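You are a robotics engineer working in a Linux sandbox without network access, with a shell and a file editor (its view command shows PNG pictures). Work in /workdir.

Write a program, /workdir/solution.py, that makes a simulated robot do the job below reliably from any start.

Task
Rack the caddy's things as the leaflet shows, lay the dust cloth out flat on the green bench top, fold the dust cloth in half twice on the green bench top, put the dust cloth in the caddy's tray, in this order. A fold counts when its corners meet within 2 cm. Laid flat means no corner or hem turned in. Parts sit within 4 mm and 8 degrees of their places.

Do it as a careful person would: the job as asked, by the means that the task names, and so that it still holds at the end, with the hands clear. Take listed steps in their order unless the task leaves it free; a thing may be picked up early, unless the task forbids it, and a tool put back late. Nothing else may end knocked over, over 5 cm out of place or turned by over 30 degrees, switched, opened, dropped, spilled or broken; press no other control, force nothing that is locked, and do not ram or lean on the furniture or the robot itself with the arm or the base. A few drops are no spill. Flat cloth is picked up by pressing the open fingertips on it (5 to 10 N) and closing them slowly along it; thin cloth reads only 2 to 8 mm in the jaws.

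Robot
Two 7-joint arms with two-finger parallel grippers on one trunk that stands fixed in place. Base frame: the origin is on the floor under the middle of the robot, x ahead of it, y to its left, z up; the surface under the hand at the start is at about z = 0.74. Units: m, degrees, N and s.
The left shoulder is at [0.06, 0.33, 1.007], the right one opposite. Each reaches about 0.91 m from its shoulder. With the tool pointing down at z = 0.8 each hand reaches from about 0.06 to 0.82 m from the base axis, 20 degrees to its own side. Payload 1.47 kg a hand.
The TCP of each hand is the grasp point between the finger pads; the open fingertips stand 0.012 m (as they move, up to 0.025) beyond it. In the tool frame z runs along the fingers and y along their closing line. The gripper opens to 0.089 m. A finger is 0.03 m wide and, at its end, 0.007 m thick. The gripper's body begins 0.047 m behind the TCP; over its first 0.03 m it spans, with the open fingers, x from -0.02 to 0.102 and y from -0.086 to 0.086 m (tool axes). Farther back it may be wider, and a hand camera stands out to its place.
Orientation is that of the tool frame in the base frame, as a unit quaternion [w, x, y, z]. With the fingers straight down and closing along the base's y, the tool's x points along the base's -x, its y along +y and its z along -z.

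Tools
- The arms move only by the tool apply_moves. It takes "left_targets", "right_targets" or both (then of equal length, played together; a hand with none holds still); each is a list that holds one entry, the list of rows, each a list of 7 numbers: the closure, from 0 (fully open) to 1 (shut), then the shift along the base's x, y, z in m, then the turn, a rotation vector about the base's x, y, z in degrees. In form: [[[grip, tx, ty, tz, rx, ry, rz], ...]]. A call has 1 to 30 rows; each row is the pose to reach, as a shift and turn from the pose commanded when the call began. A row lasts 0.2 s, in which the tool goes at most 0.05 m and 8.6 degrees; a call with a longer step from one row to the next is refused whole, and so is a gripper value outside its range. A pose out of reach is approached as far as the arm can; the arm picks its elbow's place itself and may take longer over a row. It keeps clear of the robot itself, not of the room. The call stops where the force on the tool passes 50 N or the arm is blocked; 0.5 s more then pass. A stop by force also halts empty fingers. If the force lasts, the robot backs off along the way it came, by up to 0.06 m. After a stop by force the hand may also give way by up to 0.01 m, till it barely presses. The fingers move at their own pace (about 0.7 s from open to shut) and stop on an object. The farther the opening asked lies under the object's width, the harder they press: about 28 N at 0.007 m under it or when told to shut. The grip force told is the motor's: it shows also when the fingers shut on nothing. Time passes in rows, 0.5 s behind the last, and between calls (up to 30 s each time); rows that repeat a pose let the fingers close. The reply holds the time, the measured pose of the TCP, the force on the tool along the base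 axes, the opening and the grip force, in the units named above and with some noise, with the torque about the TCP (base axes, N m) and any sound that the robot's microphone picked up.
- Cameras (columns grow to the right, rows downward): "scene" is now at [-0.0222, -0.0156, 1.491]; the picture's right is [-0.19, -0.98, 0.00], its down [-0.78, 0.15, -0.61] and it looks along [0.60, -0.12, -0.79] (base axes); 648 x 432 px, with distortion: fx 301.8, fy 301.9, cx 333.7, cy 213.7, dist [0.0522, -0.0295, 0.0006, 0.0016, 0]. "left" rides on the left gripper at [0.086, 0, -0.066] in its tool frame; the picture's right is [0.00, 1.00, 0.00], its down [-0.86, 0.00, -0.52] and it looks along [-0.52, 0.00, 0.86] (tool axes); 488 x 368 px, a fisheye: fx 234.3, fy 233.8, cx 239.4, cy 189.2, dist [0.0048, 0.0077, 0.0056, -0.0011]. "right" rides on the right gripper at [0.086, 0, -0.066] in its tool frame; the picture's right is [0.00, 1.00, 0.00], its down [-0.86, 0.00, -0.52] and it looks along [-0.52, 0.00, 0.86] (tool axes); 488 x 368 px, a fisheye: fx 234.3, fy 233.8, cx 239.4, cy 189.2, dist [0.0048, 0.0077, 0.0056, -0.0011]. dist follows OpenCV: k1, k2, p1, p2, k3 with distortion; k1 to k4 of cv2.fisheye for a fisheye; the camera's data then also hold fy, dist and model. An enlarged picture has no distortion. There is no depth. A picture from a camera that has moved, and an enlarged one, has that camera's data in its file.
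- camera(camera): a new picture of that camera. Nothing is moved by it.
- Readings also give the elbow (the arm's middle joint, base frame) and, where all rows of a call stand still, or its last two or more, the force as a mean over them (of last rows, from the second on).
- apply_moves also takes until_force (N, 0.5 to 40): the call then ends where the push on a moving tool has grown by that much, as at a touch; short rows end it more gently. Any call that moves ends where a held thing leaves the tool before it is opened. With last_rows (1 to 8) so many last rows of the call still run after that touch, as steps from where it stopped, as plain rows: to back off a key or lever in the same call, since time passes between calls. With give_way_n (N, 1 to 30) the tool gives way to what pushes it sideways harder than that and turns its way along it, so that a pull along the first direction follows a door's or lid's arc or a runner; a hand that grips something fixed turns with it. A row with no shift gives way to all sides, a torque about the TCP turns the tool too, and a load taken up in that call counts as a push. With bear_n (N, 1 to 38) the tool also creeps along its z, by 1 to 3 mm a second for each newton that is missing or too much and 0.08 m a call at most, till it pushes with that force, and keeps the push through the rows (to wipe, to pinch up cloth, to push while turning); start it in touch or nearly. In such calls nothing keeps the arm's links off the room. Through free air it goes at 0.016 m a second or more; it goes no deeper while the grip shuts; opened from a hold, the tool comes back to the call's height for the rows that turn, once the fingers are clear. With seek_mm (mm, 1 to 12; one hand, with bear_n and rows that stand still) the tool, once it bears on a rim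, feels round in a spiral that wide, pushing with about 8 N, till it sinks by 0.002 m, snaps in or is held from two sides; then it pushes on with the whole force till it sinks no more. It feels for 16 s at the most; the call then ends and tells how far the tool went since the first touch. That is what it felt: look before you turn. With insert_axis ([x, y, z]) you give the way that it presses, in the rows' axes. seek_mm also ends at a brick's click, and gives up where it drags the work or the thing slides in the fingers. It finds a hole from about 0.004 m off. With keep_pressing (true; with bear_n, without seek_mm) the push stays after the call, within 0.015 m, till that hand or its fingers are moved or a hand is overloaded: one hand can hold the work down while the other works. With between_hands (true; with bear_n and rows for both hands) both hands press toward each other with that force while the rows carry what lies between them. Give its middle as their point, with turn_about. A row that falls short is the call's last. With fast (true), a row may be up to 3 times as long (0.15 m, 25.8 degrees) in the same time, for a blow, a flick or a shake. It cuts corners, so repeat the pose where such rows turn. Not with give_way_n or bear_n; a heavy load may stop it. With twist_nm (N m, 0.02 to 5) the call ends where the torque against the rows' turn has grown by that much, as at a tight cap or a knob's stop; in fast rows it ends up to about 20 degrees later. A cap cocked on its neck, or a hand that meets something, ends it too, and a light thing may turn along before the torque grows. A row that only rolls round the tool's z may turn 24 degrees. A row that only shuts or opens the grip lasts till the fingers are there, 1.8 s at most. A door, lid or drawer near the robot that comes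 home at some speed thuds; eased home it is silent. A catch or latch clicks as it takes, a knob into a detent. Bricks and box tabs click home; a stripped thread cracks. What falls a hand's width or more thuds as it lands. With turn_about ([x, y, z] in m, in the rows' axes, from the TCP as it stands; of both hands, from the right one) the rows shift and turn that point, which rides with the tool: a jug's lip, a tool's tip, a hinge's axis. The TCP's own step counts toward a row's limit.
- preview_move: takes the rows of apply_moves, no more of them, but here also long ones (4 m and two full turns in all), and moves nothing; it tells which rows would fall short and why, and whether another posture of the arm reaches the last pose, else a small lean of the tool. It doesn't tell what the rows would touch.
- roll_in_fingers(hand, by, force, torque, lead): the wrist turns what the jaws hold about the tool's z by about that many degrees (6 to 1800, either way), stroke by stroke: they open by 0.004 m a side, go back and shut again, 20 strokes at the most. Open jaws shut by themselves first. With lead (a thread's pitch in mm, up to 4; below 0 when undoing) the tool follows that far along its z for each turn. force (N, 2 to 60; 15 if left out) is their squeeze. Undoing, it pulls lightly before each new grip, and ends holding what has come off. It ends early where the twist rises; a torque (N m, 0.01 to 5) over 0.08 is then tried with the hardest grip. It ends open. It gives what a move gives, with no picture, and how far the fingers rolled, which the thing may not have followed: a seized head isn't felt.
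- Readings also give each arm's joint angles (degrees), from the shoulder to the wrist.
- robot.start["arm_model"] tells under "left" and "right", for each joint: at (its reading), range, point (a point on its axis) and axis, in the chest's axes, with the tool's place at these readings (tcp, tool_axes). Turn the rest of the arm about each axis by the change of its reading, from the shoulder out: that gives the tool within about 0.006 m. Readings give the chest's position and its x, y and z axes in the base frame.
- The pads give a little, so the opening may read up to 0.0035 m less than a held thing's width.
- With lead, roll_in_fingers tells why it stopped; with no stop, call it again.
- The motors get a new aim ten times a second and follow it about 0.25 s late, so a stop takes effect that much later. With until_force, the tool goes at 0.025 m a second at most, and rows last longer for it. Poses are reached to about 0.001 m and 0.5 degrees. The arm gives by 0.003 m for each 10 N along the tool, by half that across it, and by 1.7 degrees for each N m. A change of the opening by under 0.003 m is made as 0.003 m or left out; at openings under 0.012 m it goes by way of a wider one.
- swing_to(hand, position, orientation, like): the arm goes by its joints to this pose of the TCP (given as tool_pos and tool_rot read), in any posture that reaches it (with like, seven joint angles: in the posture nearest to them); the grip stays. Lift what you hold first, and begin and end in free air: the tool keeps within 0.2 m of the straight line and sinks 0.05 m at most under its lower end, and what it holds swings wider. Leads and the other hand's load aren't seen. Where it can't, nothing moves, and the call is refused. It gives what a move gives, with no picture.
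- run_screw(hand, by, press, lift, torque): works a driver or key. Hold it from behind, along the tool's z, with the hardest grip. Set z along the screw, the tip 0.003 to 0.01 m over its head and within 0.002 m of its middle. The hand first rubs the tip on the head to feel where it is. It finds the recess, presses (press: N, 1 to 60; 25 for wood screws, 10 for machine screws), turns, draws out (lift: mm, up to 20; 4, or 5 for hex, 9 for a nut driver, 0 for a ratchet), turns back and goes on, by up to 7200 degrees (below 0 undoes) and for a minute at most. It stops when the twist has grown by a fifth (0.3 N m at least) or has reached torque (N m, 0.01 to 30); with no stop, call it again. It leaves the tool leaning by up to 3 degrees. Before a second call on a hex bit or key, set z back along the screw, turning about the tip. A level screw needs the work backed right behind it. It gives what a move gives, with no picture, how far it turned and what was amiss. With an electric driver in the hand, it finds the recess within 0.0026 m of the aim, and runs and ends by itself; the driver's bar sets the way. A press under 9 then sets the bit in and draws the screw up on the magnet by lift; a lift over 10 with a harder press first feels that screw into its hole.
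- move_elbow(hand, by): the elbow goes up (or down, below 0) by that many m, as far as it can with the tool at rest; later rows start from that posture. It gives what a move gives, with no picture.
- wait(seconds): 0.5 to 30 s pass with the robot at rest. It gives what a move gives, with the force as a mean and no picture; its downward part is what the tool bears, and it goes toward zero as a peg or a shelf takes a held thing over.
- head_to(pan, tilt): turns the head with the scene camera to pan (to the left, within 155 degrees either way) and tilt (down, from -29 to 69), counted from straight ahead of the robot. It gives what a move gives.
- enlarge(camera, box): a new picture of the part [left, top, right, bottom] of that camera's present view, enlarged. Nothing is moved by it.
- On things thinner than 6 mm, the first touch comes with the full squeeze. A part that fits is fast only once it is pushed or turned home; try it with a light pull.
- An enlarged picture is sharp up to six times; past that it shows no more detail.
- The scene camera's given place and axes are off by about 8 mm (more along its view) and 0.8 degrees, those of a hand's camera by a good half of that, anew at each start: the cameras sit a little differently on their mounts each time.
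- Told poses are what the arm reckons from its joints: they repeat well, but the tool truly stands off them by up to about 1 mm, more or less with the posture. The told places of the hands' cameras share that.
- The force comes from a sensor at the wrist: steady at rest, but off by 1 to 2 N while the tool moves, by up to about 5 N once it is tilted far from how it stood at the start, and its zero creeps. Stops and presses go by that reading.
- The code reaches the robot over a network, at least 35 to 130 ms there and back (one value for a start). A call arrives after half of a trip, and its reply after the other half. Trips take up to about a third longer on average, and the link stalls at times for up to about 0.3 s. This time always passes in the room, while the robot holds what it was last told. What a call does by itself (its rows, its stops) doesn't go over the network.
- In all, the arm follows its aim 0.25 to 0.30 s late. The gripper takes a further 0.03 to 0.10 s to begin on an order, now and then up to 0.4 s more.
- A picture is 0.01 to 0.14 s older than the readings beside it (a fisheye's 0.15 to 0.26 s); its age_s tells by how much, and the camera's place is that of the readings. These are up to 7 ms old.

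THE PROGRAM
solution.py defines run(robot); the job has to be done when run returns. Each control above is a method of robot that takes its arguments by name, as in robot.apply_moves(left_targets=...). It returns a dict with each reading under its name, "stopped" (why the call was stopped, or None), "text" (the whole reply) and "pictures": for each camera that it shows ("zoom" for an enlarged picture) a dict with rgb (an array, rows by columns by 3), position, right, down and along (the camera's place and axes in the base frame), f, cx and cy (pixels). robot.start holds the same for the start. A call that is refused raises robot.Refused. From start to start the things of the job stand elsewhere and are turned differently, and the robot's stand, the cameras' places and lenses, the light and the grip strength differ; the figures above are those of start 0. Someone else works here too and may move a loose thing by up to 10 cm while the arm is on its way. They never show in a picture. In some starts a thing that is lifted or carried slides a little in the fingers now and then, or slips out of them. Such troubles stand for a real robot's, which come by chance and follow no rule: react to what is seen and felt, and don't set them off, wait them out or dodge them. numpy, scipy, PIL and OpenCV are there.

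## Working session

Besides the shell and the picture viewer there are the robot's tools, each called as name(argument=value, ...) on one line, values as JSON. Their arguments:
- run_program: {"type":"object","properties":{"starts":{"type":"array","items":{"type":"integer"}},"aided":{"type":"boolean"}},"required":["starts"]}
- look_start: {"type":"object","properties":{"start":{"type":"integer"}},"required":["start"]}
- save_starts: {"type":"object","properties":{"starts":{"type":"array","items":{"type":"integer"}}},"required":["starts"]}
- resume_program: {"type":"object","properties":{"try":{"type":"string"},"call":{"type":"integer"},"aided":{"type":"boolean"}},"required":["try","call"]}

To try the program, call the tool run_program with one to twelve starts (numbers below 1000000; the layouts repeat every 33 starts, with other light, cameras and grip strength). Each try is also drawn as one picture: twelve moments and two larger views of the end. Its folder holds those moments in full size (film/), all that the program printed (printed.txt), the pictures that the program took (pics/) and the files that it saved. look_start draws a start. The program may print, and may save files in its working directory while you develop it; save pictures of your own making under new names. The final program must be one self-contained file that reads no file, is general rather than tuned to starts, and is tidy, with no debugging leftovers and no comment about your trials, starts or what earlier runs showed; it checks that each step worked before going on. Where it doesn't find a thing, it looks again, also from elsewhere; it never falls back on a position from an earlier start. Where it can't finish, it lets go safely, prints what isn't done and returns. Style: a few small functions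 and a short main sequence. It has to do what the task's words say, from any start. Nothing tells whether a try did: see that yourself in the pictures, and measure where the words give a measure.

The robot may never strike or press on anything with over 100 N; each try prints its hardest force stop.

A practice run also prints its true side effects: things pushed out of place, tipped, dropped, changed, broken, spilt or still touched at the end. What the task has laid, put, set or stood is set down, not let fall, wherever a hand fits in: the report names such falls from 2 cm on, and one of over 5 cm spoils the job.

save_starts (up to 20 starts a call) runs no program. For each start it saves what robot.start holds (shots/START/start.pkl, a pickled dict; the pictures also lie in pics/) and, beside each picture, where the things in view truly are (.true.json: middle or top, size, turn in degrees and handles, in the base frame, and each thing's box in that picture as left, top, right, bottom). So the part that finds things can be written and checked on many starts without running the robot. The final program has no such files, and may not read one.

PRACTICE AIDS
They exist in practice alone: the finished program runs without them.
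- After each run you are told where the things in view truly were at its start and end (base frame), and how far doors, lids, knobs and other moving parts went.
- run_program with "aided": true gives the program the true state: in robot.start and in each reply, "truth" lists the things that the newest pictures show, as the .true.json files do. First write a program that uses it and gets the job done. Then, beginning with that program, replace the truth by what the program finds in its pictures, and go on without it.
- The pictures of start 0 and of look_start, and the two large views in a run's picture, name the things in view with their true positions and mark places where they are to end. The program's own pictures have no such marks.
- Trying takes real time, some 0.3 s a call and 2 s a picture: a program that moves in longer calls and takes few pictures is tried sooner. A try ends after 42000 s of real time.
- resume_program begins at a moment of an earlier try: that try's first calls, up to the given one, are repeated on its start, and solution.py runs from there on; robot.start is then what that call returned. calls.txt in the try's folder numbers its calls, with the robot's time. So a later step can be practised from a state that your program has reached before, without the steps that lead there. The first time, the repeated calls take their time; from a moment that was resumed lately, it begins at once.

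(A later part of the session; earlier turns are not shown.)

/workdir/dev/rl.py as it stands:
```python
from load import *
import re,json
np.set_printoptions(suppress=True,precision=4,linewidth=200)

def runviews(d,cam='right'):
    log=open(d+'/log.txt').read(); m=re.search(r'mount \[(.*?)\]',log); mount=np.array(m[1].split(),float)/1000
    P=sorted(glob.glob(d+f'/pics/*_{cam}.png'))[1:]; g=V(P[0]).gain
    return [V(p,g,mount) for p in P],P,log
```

run_program(starts=[7,14,5,20,29,18,38,47,44,59,50,63], aided=true)

```text
start 7: the program ran to its end; ended at 490 s after 255 calls; force stops 0; side effects: none; picture: runs/024_start7/film.png
truly, at the start (base frame, m): blue tester pot middle [0.424, -0.289, 0.774], turned -80.0 degrees; green tester pot middle [0.568, -0.265, 0.774], turned -80.0 degrees; red tester pot middle [0.592, -0.409, 0.774], turned -80.0 degrees; roller sleeve middle [0.52, -0.421, 0.796], turned -170.0 degrees; roller sleeve middle [0.448, -0.433, 0.796], turned -170.0 degrees; yellow edging tape middle [0.547, -0.342, 0.758], turned -170.0 degrees; purple edging tape middle [0.468, -0.355, 0.758], turned -170.0 degrees; sanding sponge middle [0.496, -0.277, 0.783], turned 100.0 degrees; dust cloth middle [0.6, 0.289, 0.757], its own corners [[0.718, 0.391, 0.745], [0.507, 0.397, 0.745], [0.469, 0.197, 0.755], [0.697, 0.183, 0.745]], 42% lying open; green bench top top [0.671, -0.02, 0.74], turned -90.0 degrees; caddy's tray top [0.508, -0.349, 0.746], turned -170.0 degrees; paint caddy middle [0.517, -0.405, 0.775], turned -170.0 degrees; cloth tray middle [0.6, 0.287, 0.748], turned -93.0 degrees
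truly, at the end (base frame, m): blue tester pot middle [0.601, -0.481, 0.774], turned 9.0 degrees; green tester pot middle [0.53, -0.494, 0.774], turned -81.0 degrees; red tester pot middle [0.46, -0.507, 0.774], turned -35.0 degrees; roller sleeve middle [0.453, -0.565, 0.816], turned -170.0 degrees; roller sleeve middle [0.629, -0.533, 0.816], turned -170.0 degrees; yellow edging tape middle [0.575, -0.543, 0.778], turned 164.0 degrees; purple edging tape middle [0.575, -0.543, 0.802], turned -175.0 degrees; sanding sponge middle [0.511, -0.555, 0.783], turned 10.0 degrees; dust cloth middle [0.475, -0.327, 0.758], its own corners [[0.381, -0.286, 0.756], [0.382, -0.286, 0.757], [0.391, -0.281, 0.75], [0.407, -0.267, 0.75]], 23% lying open; green bench top top [0.671, -0.02, 0.74], turned -90.0 degrees; caddy's tray top [0.505, -0.349, 0.746], turned -170.0 degrees; cloth tray middle [0.6, 0.287, 0.748], turned -93.0 degrees

start 14: the program ran to its end; ended at 476 s after 262 calls; force stops 0; side effects: none; picture: runs/024_start14/film.png
truly, at the start (base frame, m): blue tester pot middle [0.634, -0.598, 0.774], turned 94.0 degrees; green tester pot middle [0.488, -0.608, 0.774], turned 94.0 degrees; red tester pot middle [0.478, -0.462, 0.774], turned 94.0 degrees; roller sleeve middle [0.551, -0.457, 0.796], turned 4.0 degrees; roller sleeve middle [0.624, -0.452, 0.796], turned 4.0 degrees; yellow edging tape middle [0.516, -0.533, 0.758], turned 4.0 degrees; purple edging tape middle [0.596, -0.527, 0.758], turned 4.0 degrees; sanding sponge middle [0.561, -0.603, 0.783], turned -86.0 degrees; dust cloth middle [0.44, 0.288, 0.757], its own corners [[0.544, 0.405, 0.745], [0.335, 0.383, 0.745], [0.323, 0.18, 0.755], [0.551, 0.196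, 0.745]], 43% lying open; green bench top top [0.571, 0.03, 0.74], turned -90.0 degrees; caddy's tray top [0.556, -0.53, 0.746], turned 4.0 degrees; leaflet middle [0.72, 0.08, 0.873], turned -94.0 degrees; cloth tray middle [0.441, 0.286, 0.748], turned -85.0 degrees; paint caddy middle [0.552, -0.473, 0.775], turned 4.0 degrees
truly, at the end (base frame, m): blue tester pot middle [0.476, -0.385, 0.774], turned 1.0 degrees; green tester pot middle [0.549, -0.381, 0.774], turned 16.0 degrees; red tester pot middle [0.62, -0.377, 0.774], turned 71.0 degrees; roller sleeve middle [0.454, -0.332, 0.816], turned 2.0 degrees; roller sleeve middle [0.635, -0.321, 0.816], turned 3.0 degrees; yellow edging tape middle [0.509, -0.327, 0.778], turned 52.0 degrees; purple edging tape middle [0.509, -0.328, 0.802], turned 4.0 degrees; sanding sponge middle [0.575, -0.324, 0.783], turned 2.0 degrees; dust cloth middle [0.553, -0.525, 0.757], its own corners [[0.491, -0.446, 0.747], [0.485, -0.456, 0.75], [0.48, -0.453, 0.752], [0.501, -0.443, 0.752]], 22% lying open; green bench top top [0.571, 0.03, 0.74], turned -90.0 degrees; caddy's tray top [0.556, -0.529, 0.746], turned 3.0 degrees; cloth tray middle [0.441, 0.286, 0.748], turned -85.0 degrees

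start 5: the program ran to its end; ended at 449 s after 232 calls; force stops 0; side effects: dust cloth on the floor; picture: runs/024_start5/film.png
truly, at the start (base frame, m): blue tester pot middle [0.785, -0.399, 0.774], turned 158.0 degrees; green tester pot middle [0.731, -0.534, 0.774], turned 158.0 degrees; red tester pot middle [0.595, -0.481, 0.774], turned 158.0 degrees; roller sleeve middle [0.622, -0.413, 0.796], turned 68.0 degrees; roller sleeve middle [0.649, -0.345, 0.796], turned 68.0 degrees; yellow edging tape middle [0.675, -0.477, 0.758], turned 68.0 degrees; purple edging tape middle [0.705, -0.402, 0.758], turned 68.0 degrees; sanding sponge middle [0.758, -0.467, 0.783], turned -22.0 degrees; dust cloth middle [0.604, 0.392, 0.757], its own corners [[0.714, 0.502, 0.745], [0.504, 0.492, 0.745], [0.481, 0.29, 0.755], [0.708, 0.293, 0.745]], 42% lying open; green bench top top [0.671, 0.03, 0.74], turned -90.0 degrees; caddy's tray top [0.69, -0.44, 0.746], turned 68.0 degrees
truly, at the end (base frame, m): blue tester pot middle [0.487, -0.454, 0.774], turned 72.0 degrees; green tester pot middle [0.512, -0.386, 0.774], turned 80.0 degrees; red tester pot middle [0.537, -0.32, 0.774], turned 96.0 degrees; roller sleeve middle [0.492, -0.282, 0.816], turned 71.0 degrees; roller sleeve middle [0.429, -0.452, 0.816], turned 69.0 degrees; yellow edging tape middle [0.448, -0.401, 0.778], turned 116.0 degrees; purple edging tape middle [0.448, -0.4, 0.802], turned 90.0 degrees; sanding sponge middle [0.471, -0.338, 0.783], turned 69.0 degrees; dust cloth middle [0.364, 0.035, 0.013], its own corners [[0.463, -0.016, 0.001], [0.459, -0.011, 0.018], [0.433, 0.057, 0.001], [0.365, 0.018, 0.001]], 28% lying open; green bench top top [0.671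, 0.03, 0.74], turned -90.0 degrees; caddy's tray top [0.651, -0.438, 0.746], turned 70.0 degrees; cloth tray middle [0.604, 0.389, 0.748], turned -88.0 degrees

start 20: the program ran to its end; ended at 497 s after 256 calls; force stops 0; side effects: none; picture: runs/024_start20/film.png
truly, at the start (base frame, m): blue tester pot middle [0.787, -0.318, 0.774], turned 178.0 degrees; green tester pot middle [0.781, -0.463, 0.774], turned 178.0 degrees; red tester pot middle [0.636, -0.458, 0.774], turned 178.0 degrees; roller sleeve middle [0.638, -0.385, 0.796], turned 88.0 degrees; roller sleeve middle [0.641, -0.312, 0.796], turned 88.0 degrees; yellow edging tape middle [0.71, -0.428, 0.758], turned 88.0 degrees; purple edging tape middle [0.713, -0.348, 0.758], turned 88.0 degrees; sanding sponge middle [0.784, -0.39, 0.783], turned -2.0 degrees; dust cloth middle [0.533, 0.374, 0.757], its own corners [[0.66, 0.465, 0.745], [0.451, 0.49, 0.745], [0.394, 0.294, 0.755], [0.619, 0.26, 0.745]], 43% lying open; green bench top top [0.671, 0.03, 0.74], turned -90.0 degrees; caddy's tray top [0.711, -0.388, 0.746], turned 88.0 degrees; leaflet middle [0.797, 0.143, 0.873], turned -91.0 degrees; cloth tray middle [0.533, 0.372, 0.748], turned -98.0 degrees
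truly, at the end (base frame, m): blue tester pot middle [0.558, -0.46, 0.774], turned -89.0 degrees; green tester pot middle [0.557, -0.388, 0.774], turned -97.0 degrees; red tester pot middle [0.557, -0.316, 0.774], turned -92.0 degrees; roller sleeve middle [0.501, -0.3, 0.816], turned 93.0 degrees; roller sleeve middle [0.504, -0.479, 0.816], turned 89.0 degrees; yellow edging tape middle [0.503, -0.424, 0.778], turned 56.0 degrees; purple edging tape middle [0.502, -0.425, 0.802], turned 81.0 degrees; sanding sponge middle [0.501, -0.359, 0.783], turned 91.0 degrees; dust cloth middle [0.719, -0.365, 0.757], its own corners [[0.794, -0.297, 0.747], [0.781, -0.294, 0.749], [0.785, -0.294, 0.75], [0.792, -0.301, 0.752]], 22% lying open; green bench top top [0.671, 0.03, 0.74], turned -90.0 degrees; caddy's tray top [0.706, -0.388, 0.746], turned 90.0 degrees; cloth tray middle [0.533, 0.372, 0.748], turned -98.0 degrees

start 29: the program ran to its end; ended at 502 s after 267 calls; force stops 0; side effects: none; picture: runs/024_start29/film.png
truly, at the start (base frame, m): blue tester pot middle [0.651, -0.517, 0.774], turned 36.0 degrees; green tester pot middle [0.566, -0.398, 0.774], turned 36.0 degrees; red tester pot middle [0.685, -0.313, 0.774], turned 36.0 degrees; roller sleeve middle [0.727, -0.372, 0.796], turned -54.0 degrees; roller sleeve middle [0.77, -0.432, 0.796], turned -54.0 degrees; yellow edging tape middle [0.644, -0.382, 0.758], turned -54.0 degrees; purple edging tape middle [0.691, -0.448, 0.758], turned -54.0 degrees; sanding sponge middle [0.609, -0.458, 0.783], turned -144.0 degrees; dust cloth middle [0.658, 0.351, 0.757], its own corners [[0.757, 0.471, 0.745], [0.549, 0.441, 0.745], [0.545, 0.237, 0.755], [0.772,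 0.262, 0.745]], 43% lying open; green bench top top [0.821, 0.03, 0.74], turned -90.0 degrees; caddy's tray top [0.668, -0.415, 0.746], turned -54.0 degrees; cloth tray middle [0.659, 0.349, 0.748], turned -83.0 degrees
truly, at the end (base frame, m): blue tester pot middle [0.731, -0.256, 0.774], turned -47.0 degrees; green tester pot middle [0.776, -0.312, 0.774], turned -37.0 degrees; red tester pot middle [0.822, -0.368, 0.774], turned 16.0 degrees; roller sleeve middle [0.764, -0.207, 0.816], turned -45.0 degrees; roller sleeve middle [0.877, -0.348, 0.816], turned -38.0 degrees; yellow edging tape middle [0.798, -0.249, 0.778], turned 3.0 degrees; purple edging tape middle [0.798, -0.249, 0.802], turned -35.0 degrees; sanding sponge middle [0.839, -0.3, 0.783], turned -51.0 degrees; dust cloth middle [0.671, -0.401, 0.756], its own corners [[0.681, -0.292, 0.747], [0.661, -0.301, 0.752], [0.699, -0.301, 0.747], [0.681, -0.301, 0.753]], 23% lying open; green bench top top [0.821, 0.03, 0.74], turned -90.0 degrees; caddy's tray top [0.663, -0.405, 0.746], turned -51.0 degrees; cloth tray middle [0.659, 0.349, 0.748], turned -83.0 degrees

start 18: the program ran to its end; ended at 508 s after 267 calls; force stops 0; side effects: none; picture: runs/024_start18/film.png
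truly, at the start (base frame, m): blue tester pot middle [0.545, -0.002, 0.774], turned -88.0 degrees; green tester pot middle [0.69, 0.004, 0.774], turned -88.0 degrees; red tester pot middle [0.697, -0.142, 0.774], turned -88.0 degrees; roller sleeve middle [0.624, -0.145, 0.796], turned -178.0 degrees; roller sleeve middle [0.551, -0.148, 0.796], turned -178.0 degrees; yellow edging tape middle [0.661, -0.07, 0.758], turned -178.0 degrees; purple edging tape middle [0.58, -0.074, 0.758], turned -178.0 degrees; sanding sponge middle [0.618, 0.001, 0.783], turned 92.0 degrees; dust cloth middle [0.691, 0.281, 0.757], its own corners [[0.827, 0.358, 0.745], [0.621, 0.404, 0.745], [0.546, 0.215, 0.755], [0.766, 0.158, 0.745]], 42% lying open; green bench top top [0.821, 0.03, 0.74], turned -90.0 degrees; caddy's tray top [0.621, -0.072, 0.746], turned -178.0 degrees; paint caddy middle [0.623, -0.129, 0.775], turned -178.0 degrees; cloth tray middle [0.691, 0.278, 0.748], turned -104.0 degrees
truly, at the end (base frame, m): blue tester pot middle [0.7, -0.216, 0.774], turned 4.0 degrees; green tester pot middle [0.629, -0.223, 0.774], turned 1.0 degrees; red tester pot middle [0.559, -0.23, 0.774], turned -31.0 degrees; roller sleeve middle [0.546, -0.288, 0.816], turned -173.0 degrees; roller sleeve middle [0.724, -0.269, 0.816], turned -174.0 degrees; yellow edging tape middle [0.67, -0.275, 0.778], turned 161.0 degrees; purple edging tape middle [0.67, -0.275, 0.802], turned -178.0 degrees; sanding sponge middle [0.606, -0.283, 0.783], turned -174.0 degrees; dust cloth middle [0.615, -0.065, 0.756], its own corners [[0.538, 0.0, 0.747], [0.539, -0.006, 0.749], [0.538, -0.006, 0.75], [0.54, 0.001, 0.752]], 22% lying open; green bench top top [0.821, 0.03, 0.74],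 turned -90.0 degrees; caddy's tray top [0.614, -0.076, 0.746], turned -174.0 degrees; cloth tray middle [0.691, 0.278, 0.748], turned -104.0 degrees

start 38: the program ran to its end; ended at 481 s after 254 calls; force stops 0; side effects: none; picture: runs/024_start38/film.png
truly, at the start (base frame, m): blue tester pot middle [0.785, -0.399, 0.774], turned 158.0 degrees; green tester pot middle [0.731, -0.535, 0.774], turned 158.0 degrees; red tester pot middle [0.595, -0.481, 0.774], turned 158.0 degrees; roller sleeve middle [0.622, -0.413, 0.796], turned 68.0 degrees; roller sleeve middle [0.649, -0.345, 0.796], turned 68.0 degrees; yellow edging tape middle [0.675, -0.477, 0.758], turned 68.0 degrees; purple edging tape middle [0.705, -0.403, 0.758], turned 68.0 degrees; sanding sponge middle [0.758, -0.467, 0.783], turned -22.0 degrees; dust cloth middle [0.604, 0.391, 0.757], its own corners [[0.715, 0.502, 0.745], [0.504, 0.492, 0.745], [0.481, 0.29, 0.755], [0.708, 0.293, 0.745]], 42% lying open; green bench top top [0.671, 0.03, 0.74], turned -90.0 degrees; leaflet middle [0.799, 0.004, 0.873], turned -86.0 degrees; cloth tray middle [0.604, 0.389, 0.748], turned -88.0 degrees
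truly, at the end (base frame, m): blue tester pot middle [0.519, -0.454, 0.774], turned 69.0 degrees; green tester pot middle [0.545, -0.387, 0.774], turned 78.0 degrees; red tester pot middle [0.573, -0.321, 0.774], turned 94.0 degrees; roller sleeve middle [0.527, -0.283, 0.816], turned 70.0 degrees; roller sleeve middle [0.461, -0.451, 0.816], turned 67.0 degrees; yellow edging tape middle [0.48, -0.401, 0.778], turned 119.0 degrees; purple edging tape middle [0.481, -0.399, 0.802], turned 84.0 degrees; sanding sponge middle [0.505, -0.34, 0.783], turned 68.0 degrees; dust cloth middle [0.699, -0.424, 0.757], its own corners [[0.8, -0.395, 0.752], [0.793, -0.396, 0.764], [0.794, -0.392, 0.768], [0.801, -0.401, 0.769]], 24% lying open; green bench top top [0.671, 0.03, 0.74], turned -90.0 degrees; caddy's tray top [0.683, -0.44, 0.746], turned 69.0 degrees; cloth tray middle [0.604, 0.389, 0.748], turned -88.0 degrees

start 47: the program ran to its end; ended at 446 s after 229 calls; force stops 0; side effects: none; picture: runs/024_start47/film.png
truly, at the start (base frame, m): blue tester pot middle [0.634, -0.597, 0.774], turned 94.0 degrees; green tester pot middle [0.488, -0.607, 0.774], turned 94.0 degrees; red tester pot middle [0.478, -0.462, 0.774], turned 94.0 degrees; roller sleeve middle [0.551, -0.457, 0.796], turned 4.0 degrees; roller sleeve middle [0.624, -0.452, 0.796], turned 4.0 degrees; yellow edging tape middle [0.516, -0.532, 0.758], turned 4.0 degrees; purple edging tape middle [0.596, -0.527, 0.758], turned 4.0 degrees; sanding sponge middle [0.561, -0.602, 0.783], turned -86.0 degrees; dust cloth middle [0.44, 0.289, 0.757], its own corners [[0.544, 0.405, 0.745], [0.335, 0.383, 0.745], [0.323, 0.18, 0.755], [0.55, 0.196, 0.745]],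 43% lying open; green bench top top [0.571, 0.03, 0.74], turned -90.0 degrees; caddy's tray top [0.556, -0.53, 0.746], turned 4.0 degrees; paint caddy middle [0.552, -0.473, 0.775], turned 4.0 degrees; leaflet middle [0.72, 0.08, 0.873], turned -94.0 degrees; cloth tray middle [0.441, 0.286, 0.748], turned -85.0 degrees
truly, at the end (base frame, m): blue tester pot middle [0.475, -0.387, 0.774], turned 3.0 degrees; green tester pot middle [0.547, -0.383, 0.774], turned 13.0 degrees; red tester pot middle [0.618, -0.379, 0.774], turned 68.0 degrees; roller sleeve middle [0.452, -0.334, 0.816], turned 3.0 degrees; roller sleeve middle [0.631, -0.321, 0.816], turned 2.0 degrees; yellow edging tape middle [0.506, -0.33, 0.778], turned 53.0 degrees; purple edging tape middle [0.506, -0.33, 0.802], turned 23.0 degrees; sanding sponge middle [0.572, -0.326, 0.783], turned 4.0 degrees; dust cloth middle [0.554, -0.532, 0.753], its own corners [[0.48, -0.446, 0.747], [0.487, -0.448, 0.749], [0.49, -0.448, 0.75], [0.494, -0.444, 0.754]], 25% lying open; green bench top top [0.571, 0.03, 0.74], turned -90.0 degrees; caddy's tray top [0.556, -0.53, 0.746], turned 4.0 degrees; cloth tray middle [0.441, 0.286, 0.748], turned -85.0 degrees

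start 44: the program ran to its end; ended at 553 s after 283 calls; force stops 0; side effects: none; picture: runs/024_start44/film.png
truly, at the start (base frame, m): blue tester pot middle [0.413, -0.173, 0.774], turned -38.0 degrees; green tester pot middle [0.502, -0.058, 0.774], turned -38.0 degrees; red tester pot middle [0.617, -0.147, 0.774], turned -38.0 degrees; roller sleeve middle [0.573, -0.205, 0.796], turned -128.0 degrees; roller sleeve middle [0.528, -0.262, 0.796], turned -128.0 degrees; yellow edging tape middle [0.539, -0.128, 0.758], turned -128.0 degrees; purple edging tape middle [0.49, -0.192, 0.758], turned -128.0 degrees; sanding sponge middle [0.457, -0.116, 0.783], turned 142.0 degrees; dust cloth middle [0.618, 0.216, 0.757], its own corners [[0.719, 0.336, 0.745], [0.51, 0.308, 0.745], [0.504, 0.105, 0.755], [0.731, 0.127, 0.745]], 42% lying open; green bench top top [0.671, -0.02, 0.74], turned -90.0 degrees; caddy's tray top [0.515, -0.16, 0.746], turned -128.0 degrees; cloth tray middle [0.619, 0.214, 0.748], turned -84.0 degrees; paint caddy middle [0.56, -0.195, 0.775], turned -128.0 degrees
truly, at the end (base frame, m): blue tester pot middle [0.679, -0.202, 0.774], turned 53.0 degrees; green tester pot middle [0.635, -0.259, 0.774], turned 82.0 degrees; red tester pot middle [0.59, -0.316, 0.774], turned -22.0 degrees; roller sleeve middle [0.623, -0.363, 0.816], turned -129.0 degrees; roller sleeve middle [0.733, -0.22, 0.816], turned -124.0 degrees; yellow edging tape middle [0.7, -0.264, 0.778], turned -153.0 degrees; purple edging tape middle [0.7, -0.264, 0.802], turned -134.0 degrees; sanding sponge middle [0.66, -0.317, 0.783], turned 52.0 degrees; dust cloth middle [0.515, -0.171, 0.763], its own corners [[0.492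, -0.159, 0.756], [0.492, -0.076, 0.747], [0.499, -0.056, 0.747], [0.512, -0.049, 0.755]], 25% lying open; green bench top top [0.671, -0.02, 0.74], turned -90.0 degrees; caddy's tray top [0.518, -0.167, 0.746], turned -128.0 degrees; cloth tray middle [0.619, 0.214, 0.748], turned -84.0 degrees

start 59: the program ran to its end; ended at 537 s after 277 calls; force stops 0; side effects: none; picture: runs/024_start59/film.png
truly, at the start (base frame, m): blue tester pot middle [0.507, -0.251, 0.774], turned 4.0 degrees; green tester pot middle [0.496, -0.105, 0.774], turned 4.0 degrees; red tester pot middle [0.642, -0.095, 0.774], turned 4.0 degrees; roller sleeve middle [0.647, -0.168, 0.796], turned -86.0 degrees; roller sleeve middle [0.652, -0.24, 0.796], turned -86.0 degrees; yellow edging tape middle [0.571, -0.133, 0.758], turned -86.0 degrees; purple edging tape middle [0.577, -0.213, 0.758], turned -86.0 degrees; sanding sponge middle [0.501, -0.178, 0.783], turned -176.0 degrees; dust cloth middle [0.643, 0.312, 0.757], its own corners [[0.699, 0.457, 0.745], [0.51, 0.363, 0.745], [0.571, 0.168, 0.755], [0.778, 0.263, 0.745]], 43% lying open; green bench top top [0.721, 0.03, 0.74], turned -90.0 degrees; caddy's tray top [0.574, -0.173, 0.746], turned -86.0 degrees; paint caddy middle [0.631, -0.169, 0.775], turned -86.0 degrees; cloth tray middle [0.644, 0.31, 0.748], turned -65.0 degrees
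truly, at the end (base frame, m): blue tester pot middle [0.711, -0.091, 0.774], turned 128.0 degrees; green tester pot middle [0.717, -0.163, 0.774], turned 88.0 degrees; red tester pot middle [0.722, -0.235, 0.774], turned 81.0 degrees; roller sleeve middle [0.764, -0.068, 0.816], turned -82.0 degrees; roller sleeve middle [0.78, -0.247, 0.816], turned -81.0 degrees; yellow edging tape middle [0.77, -0.122, 0.778], turned -108.0 degrees; purple edging tape middle [0.77, -0.122, 0.802], turned -95.0 degrees; sanding sponge middle [0.777, -0.188, 0.783], turned -85.0 degrees; dust cloth middle [0.559, -0.173, 0.76], its own corners [[0.494, -0.097, 0.748], [0.491, -0.102, 0.762], [0.492, -0.1, 0.763], [0.513, -0.095, 0.759]], 21% lying open; green bench top top [0.721, 0.03, 0.74], turned -90.0 degrees; caddy's tray top [0.57, -0.175, 0.746], turned -85.0 degrees; cloth tray middle [0.644, 0.31, 0.748], turned -65.0 degrees

start 50: the program ran to its end; ended at 483 s after 261 calls; force stops 0; side effects: none; picture: runs/024_start50/film.png
truly, at the start (base frame, m): blue tester pot middle [0.702, -0.507, 0.774], turned 85.0 degrees; green tester pot middle [0.557, -0.494, 0.774], turned 85.0 degrees; red tester pot middle [0.57, -0.348, 0.774], turned 85.0 degrees; roller sleeve middle [0.643, -0.355, 0.796], turned -5.0 degrees; roller sleeve middle [0.715, -0.361, 0.796], turned -5.0 degrees; yellow edging tape middle [0.596, -0.424, 0.758], turned -5.0 degrees; purple edging tape middle [0.676, -0.431, 0.758], turned -5.0 degrees; sanding sponge middle [0.63, -0.5, 0.783], turned -95.0 degrees; dust cloth middle [0.727, 0.344, 0.757], its own corners [[0.842, 0.449, 0.745], [0.631, 0.448, 0.745], [0.6, 0.247, 0.755], [0.827, 0.24, 0.745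]], 43% lying open; green bench top top [0.821, -0.02, 0.74], turned -90.0 degrees; caddy's tray top [0.636, -0.428, 0.746], turned -5.0 degrees
truly, at the end (base frame, m): blue tester pot middle [0.579, -0.283, 0.774], turned -10.0 degrees; green tester pot middle [0.65, -0.289, 0.774], turned 4.0 degrees; red tester pot middle [0.721, -0.296, 0.774], turned 60.0 degrees; roller sleeve middle [0.565, -0.226, 0.816], turned -5.0 degrees; roller sleeve middle [0.743, -0.242, 0.816], turned -5.0 degrees; yellow edging tape middle [0.619, -0.23, 0.778], turned 39.0 degrees; purple edging tape middle [0.619, -0.231, 0.802], turned 15.0 degrees; sanding sponge middle [0.685, -0.237, 0.783], turned -5.0 degrees; dust cloth middle [0.625, -0.435, 0.758], its own corners [[0.577, -0.348, 0.747], [0.571, -0.354, 0.748], [0.571, -0.348, 0.749], [0.576, -0.341, 0.751]], 22% lying open; green bench top top [0.821, -0.02, 0.74], turned -90.0 degrees; caddy's tray top [0.637, -0.437, 0.746], turned -5.0 degrees; cloth tray middle [0.727, 0.341, 0.748], turned -91.0 degrees

start 63: the program ran to its end; ended at 494 s after 260 calls; force stops 0; side effects: none; picture: runs/024_start63/film.png
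truly, at the start (base frame, m): blue tester pot middle [0.819, -0.493, 0.774], turned 131.0 degrees; green tester pot middle [0.709, -0.59, 0.774], turned 131.0 degrees; red tester pot middle [0.613, -0.48, 0.774], turned 131.0 degrees; roller sleeve middle [0.668, -0.432, 0.796], turned 41.0 degrees; roller sleeve middle [0.723, -0.384, 0.796], turned 41.0 degrees; yellow edging tape middle [0.686, -0.513, 0.758], turned 41.0 degrees; purple edging tape middle [0.746, -0.46, 0.758], turned 41.0 degrees; sanding sponge middle [0.764, -0.542, 0.783], turned -49.0 degrees; dust cloth middle [0.573, 0.283, 0.757], its own corners [[0.652, 0.418, 0.745], [0.451, 0.356, 0.745], [0.479, 0.154, 0.755], [0.698, 0.213, 0.745]], 43% lying open; green bench top top [0.671, 0.03, 0.74], turned -90.0 degrees; caddy's tray top [0.716, -0.487, 0.746], turned 41.0 degrees; cloth tray middle [0.573, 0.281, 0.748], turned -74.0 degrees
truly, at the end (base frame, m): blue tester pot middle [0.56, -0.419, 0.774], turned 46.0 degrees; green tester pot middle [0.614, -0.371, 0.774], turned 57.0 degrees; red tester pot middle [0.668, -0.323, 0.774], turned 102.0 degrees; roller sleeve middle [0.511, -0.39, 0.816], turned 42.0 degrees; roller sleeve middle [0.645, -0.269, 0.816], turned 46.0 degrees; yellow edging tape middle [0.55, -0.354, 0.778], turned 102.0 degrees; purple edging tape middle [0.55, -0.354, 0.802], turned 66.0 degrees; sanding sponge middle [0.598, -0.309, 0.783], turned -138.0 degrees; dust cloth middle [0.702, -0.484, 0.76], its own corners [[0.607, -0.458, 0.751], [0.607, -0.465, 0.759], [0.599, -0.456, 0.759], [0.606, -0.46, 0.762]], 22% lying open; green bench top top [0.671, 0.03, 0.74], turned -90.0 degrees; caddy's tray top [0.713, -0.481, 0.746], turned 42.0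 degrees; cloth tray middle [0.573, 0.281, 0.748], turned -74.0 degrees
```

```bash
cd /workdir; dev/py br.py 024; for d in runs/024*; do echo -n "${d#*start}:" $(grep -h "^jut" $d/log.txt | cut -c5-) "; "; done; dev/py plans.py 024 7,14,5,20,29,18,38,47,44,59,50,63 -2 6 0.75 0.14
```

```text
== 14(14) 0 take9 ins19 ~ !LOST lay d87 d11 
  strip [ -9 -40] [11,123 2,9 | -26,-212 2,6] 
  F[11,123: 2,9 -6,-5 13,3]=21 166x155 P[-19,139: 3,9 -8,-2 13,4,z12]=23 157x158 lay2/-21/90 I[-67,77: 6,9 -5,3 17,12]=24 o.22 H=23 o.22
== 18(18) 0 take9 ins8 lay d79 d11 
  strip [ -8 -19] [12,145 1,8 | -26,-187 2,0] 
  F[8,144: 1,8 -2,-4 6,2]=14 168x158 P[-17,153: 2,8 -2,-2 6,3]=11 167x159 lay6/-3/-90 I[72,-76: 1,-6 2,1 -1,-7]=9 o.21 H=8 o.22
== 20(20) 0 take8 ins12 lay d83 d14 
  strip [-10 -32] [10,132 3,10 | -32,-201 3,5] 
  F[8,132: 3,11 -3,-3 4,2]=16 162x159 P[-22,144: 4,10 -4,-1 2,4,z11]=15 161x159 lay-90/-5/-90 I[94,-73: -2,-13 0,-3 -7,-9]=13 o.21 H=13 o.22
== 29(29) 0 take9 ins9 ~ !LOST lay d78 d12 
  strip [-7 18] [11,170 6,20 | -11,-164 -11,14] 
  F[10,168: 6,20 26,24 17,15]=35 164x170 P[-24,169: 6,19 26,23 15,14]=35 162x172 lay-52/-12/90 I[-85,64: 5,20 24,28 13,14]=37 o.23 H=38 o.23
== 5(5) 0 take8 ins9 lay d86 d12 
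  strip [-10 -29] [7,134 3,9 | -29,-199 -2,3] 
  F[0,129: 2,9 -1,7 4,12]=13 168x159 !FAILED the cloth was not found
== 7(7) 0 take8 ins9 lay d95 d12 
  strip [-13 -16] [5,146 0,7 | -29,-190 8,2] 
  F[5,144: 0,8 5,-5,z10 24,6]=25 160x156 P[-31,133: 1,7 5,-4,z21 23,8,z15]=29 160x159 lay10/-4/-90 I[109,-84,z12: 2,-2 -10,-4 -28,-14]=33 o.23 H=33 o.23
== 38(5) 1 take8 ins11 lay d82 d13 
  strip [ -9 -32] [10,132 0,8 | -28,-199 1,-1] 
  F[8,132: 0,9 -5,-5 5,4]=18 166x159 P[-20,141: 1,8 -6,-4 5,6]=18 163x160 lay-110/-10/-90 I[80,-85,z18: 4,-7,z-11 5,1 -1,-10]=17 o.24 H=18 o.24
== 44(11) 1 take10 ins13 ~ !LOST ~ !LOST lay d84 d11 
  strip [-12 -97] [9,67 3,10 | -34,-265 4,3] 
  F[6,65: 4,10 -15,1 -3,5]=21 176x154 P[-11,73: 5,9 -14,2 -2,5]=20 174x156 lay-36/-17/0 I[-57,-68: 67,50 -19,-7 -33,-1]=112 o.25 H=112 o.25
== 47(14) 1 take8 ins9 lay d80 d12 
  strip [ -8 -32] [12,133 1,10 | -30,-200 3,4] 
  F[10,131: 2,10 6,-3 13,0]=18 163x158 P[-24,137: 4,9 4,-2,z13 12,1,z17]=23 151x158 lay3/-22/90 I[-63,87: -7,2 3,-1 7,3]=16 o.25 H=16 o.25
== 50(17) 1 take8 ins20 lay d85 d12 
  strip [-6 18] [15,181 2,10 | -27,-150 2,2] 
  F[14,180: 2,10 -2,1 1,5]=12 168x160 P[-20,192: 3,9 -1,2 2,7]=11 162x161 lay-4/-10/90 I[-73,77: 5,6 -1,6 4,13]=14 o.22 H=14 o.22
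== 59(26) 1 take9 ins10 ~ !LOST lay d82 d11 
  strip [ -7 -51] [12,112 3,6 | -25,-222 14,-1] 
  F[12,112: 2,7 1,-8 22,1]=23 164x157 P[-21,130: 3,7 -2,-5 22,-1,z14]=26 151x158 lay5/-9/0 I[-80,-78,z17: -5,4,z-13 -2,1 -5,23]=24 o.21 H=23 o.21
== 63(30) 1 take8 ins8 lay d85 d12 
  strip [ -9 -37] [10,127 4,8 | -28,-207 1,4] 
  F[8,124: 4,9 -1,5 8,4]=10 167x162 P[-20,129: 4,8 -1,7 6,3]=9 165x163 lay40/-16/90 I[-69,84,z13: 4,5 1,12 2,5]=12 o.21 H=12 o.22
14: 0.0132 0.0315 ; 18: 0.0203 0.0274 ; 20: 0.0159 0.0305 ; 29: 0.025 ; 38: 0.0158 0.0274 ; 44: 0.0282 ; 47: 0.0109 0.027 ; 5: 0.0173 -0.001 0.0107 ; 50: 0.0206 0.0265 ; 59: 0.0074 0.0288 ; 63: 0.012 0.0291 ; 7: 0.0263 ; 
```

View /tmp/a.png

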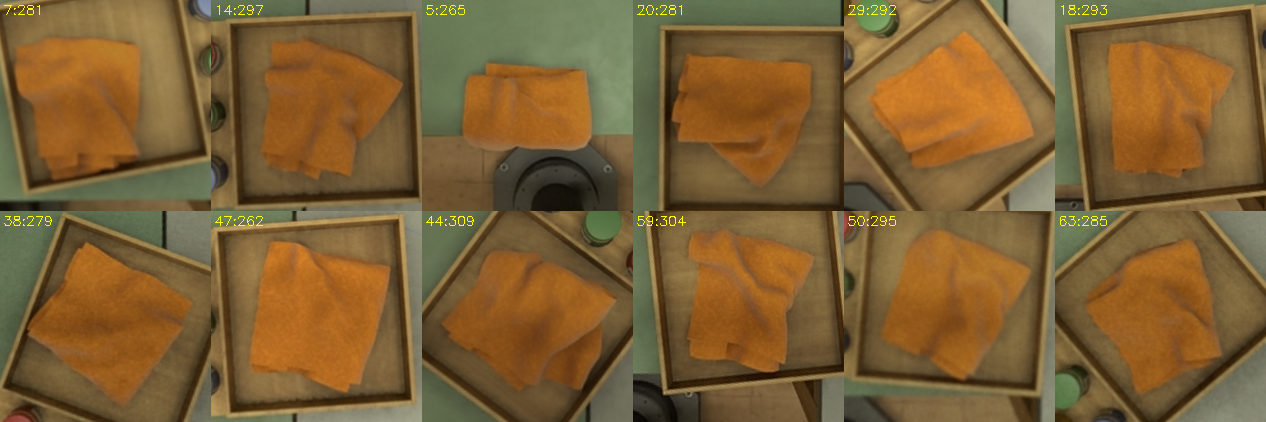

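```bash
cd /workdir
cat > dev/st4.py <<'E'
import sys,glob,re,json,numpy as np
for run in sys.argv[1].split(','):
  for d in sorted(glob.glob(f'/workdir/runs/{run}_start*')):
    L=open(d+'/log.txt').read().split('\n')
    if 'FLAT' not in L: continue
    i=L.index('FLAT'); x0=float([l for l in L if l.startswith('zone')][0].split()[-1]); T=lambda l:np.array(json.loads(re.search(r'true (\[\[.*?\]\])',l)[1]))
    C=T(L[i-1]); p=[l for l in L[i:] if l.startswith('pinched')]; S=T([l for l in L[i:] if l.startswith('  peek')][0]); o=[run,d.split('start')[1].rjust(3),len(p)]
    for h,a,b in(('l',0,1),('r',3,2)):
        m=re.search(h+r':(\[.*?\]) (\[.*?\]) F(\[.*?\]) T(\[.*?\]) w(\S+) g(\S+)',p[0]); H=(np.array(json.loads(m[1]))-[x0,0,.74])*1000
        o+=['|',h,'near%d len%d'%(C[b][0],C[a][0]-C[b][0]),'off%+.0f'%(H[0]-(C[a][0]+C[b][0])/2),'in%.0f'%abs(H[1]-(C[a][1]+C[b][1])/2),'w%.1f'%(float(m[5])*1000),'g'+m[6][:-2],'->',*(S[a]-S[b])[:2]]
    print(*o)
E
dev/py st4.py 023,024
```

```text
023  11 1 | l near8 len342 off-4 in22 w2.5 g28 -> 3 12 | r near9 len341 off-4 in22 w2.7 g7 -> 0 4
023  13 1 | l near5 len343 off-3 in24 w2.9 g12 -> 2 9 | r near11 len342 off-6 in21 w2.4 g27 -> 2 4
023  14 1 | l near4 len342 off-0 in20 w2.4 g27 -> 2 10 | r near7 len342 off-6 in24 w2.4 g28 -> 3 4
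023  23 1 | l near7 len343 off-6 in23 w2.9 g11 -> 1 10 | r near10 len341 off-7 in23 w2.3 g28 -> 2 2
023  28 1 | l near3 len343 off-6 in22 w2.3 g28 -> 5 8 | r near6 len340 off-7 in22 w2.3 g26 -> 5 0
023  38 1 | l near7 len339 off-2 in24 w2.4 g27 -> 2 11 | r near9 len341 off-3 in22 w2.4 g12 -> 0 2
023  44 1 | l near4 len343 off-6 in23 w2.9 g11 -> 0 9 | r near8 len340 off-7 in21 w2.3 g28 -> 1 2
023  47 1 | l near10 len341 off-4 in23 w2.4 g28 -> 2 13 | r near8 len342 off-3 in20 w2.4 g28 -> 0 6
023  50 1 | l near7 len343 off-1 in23 w2.3 g26 -> 4 10 | r near11 len340 off-2 in23 w2.3 g24 -> -2 1
023  52 1 | l near7 len342 off-4 in24 w2.4 g24 -> 3 9 | r near11 len339 off-4 in21 w2.4 g24 -> 1 2
023  59 1 | l near7 len342 off-3 in22 w2.3 g28 -> 2 9 | r near14 len339 off-6 in22 w2.3 g27 -> 1 4
023   7 1 | l near3 len342 off-8 in22 w3.1 g1 -> -1 7 | r near7 len339 off-10 in24 w2.5 g22 -> 5 -3
024  14 1 | l near3 len343 off-1 in22 w2.4 g28 -> 2 9 | r near4 len342 off-7 in23 w2.4 g28 -> 2 6
024  18 1 | l near3 len343 off-7 in24 w2.3 g23 -> 1 8 | r near3 len340 off-5 in23 w2.3 g23 -> 2 0
024  20 1 | l near4 len343 off-5 in22 w2.4 g27 -> 3 10 | r near6 len342 off-5 in23 w2.4 g27 -> 3 5
024  29 1 | l near-1 len342 off-4 in22 w2.5 g27 -> 6 20 | r near9 len340 off-3 in24 w2.5 g27 -> -11 14
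024  38 1 | l near8 len339 off-6 in24 w2.7 g8 -> 0 8 | r near8 len340 off-4 in22 w2.4 g27 -> 1 -1
024  44 1 | l near6 len342 off-7 in23 w2.3 g27 -> 3 10 | r near8 len341 off-10 in21 w2.9 g8 -> 4 3
024  47 1 | l near6 len342 off-3 in24 w2.4 g28 -> 1 10 | r near5 len343 off-2 in22 w2.4 g27 -> 3 4
024   5 1 | l near7 len339 off-4 in22 w2.4 g28 -> 3 9 | r near7 len340 off-5 in24 w2.4 g27 -> -2 3
024  50 1 | l near9 len343 off-2 in22 w2.3 g25 -> 2 10 | r near6 len341 off-1 in23 w2.3 g25 -> 2 2
024  59 1 | l near7 len342 off-4 in22 w2.3 g27 -> 3 6 | r near11 len341 off-4 in22 w2.3 g27 -> 14 -1
024  63 1 | l near6 len343 off-5 in20 w2.5 g24 -> 4 8 | r near10 len341 off-6 in24 w2.5 g10 -> 1 4
024   7 1 | l near4 len343 off-8 in24 w2.8 g3 -> 0 7 | r near8 len342 off-8 in24 w2.5 g21 -> 8 2
```

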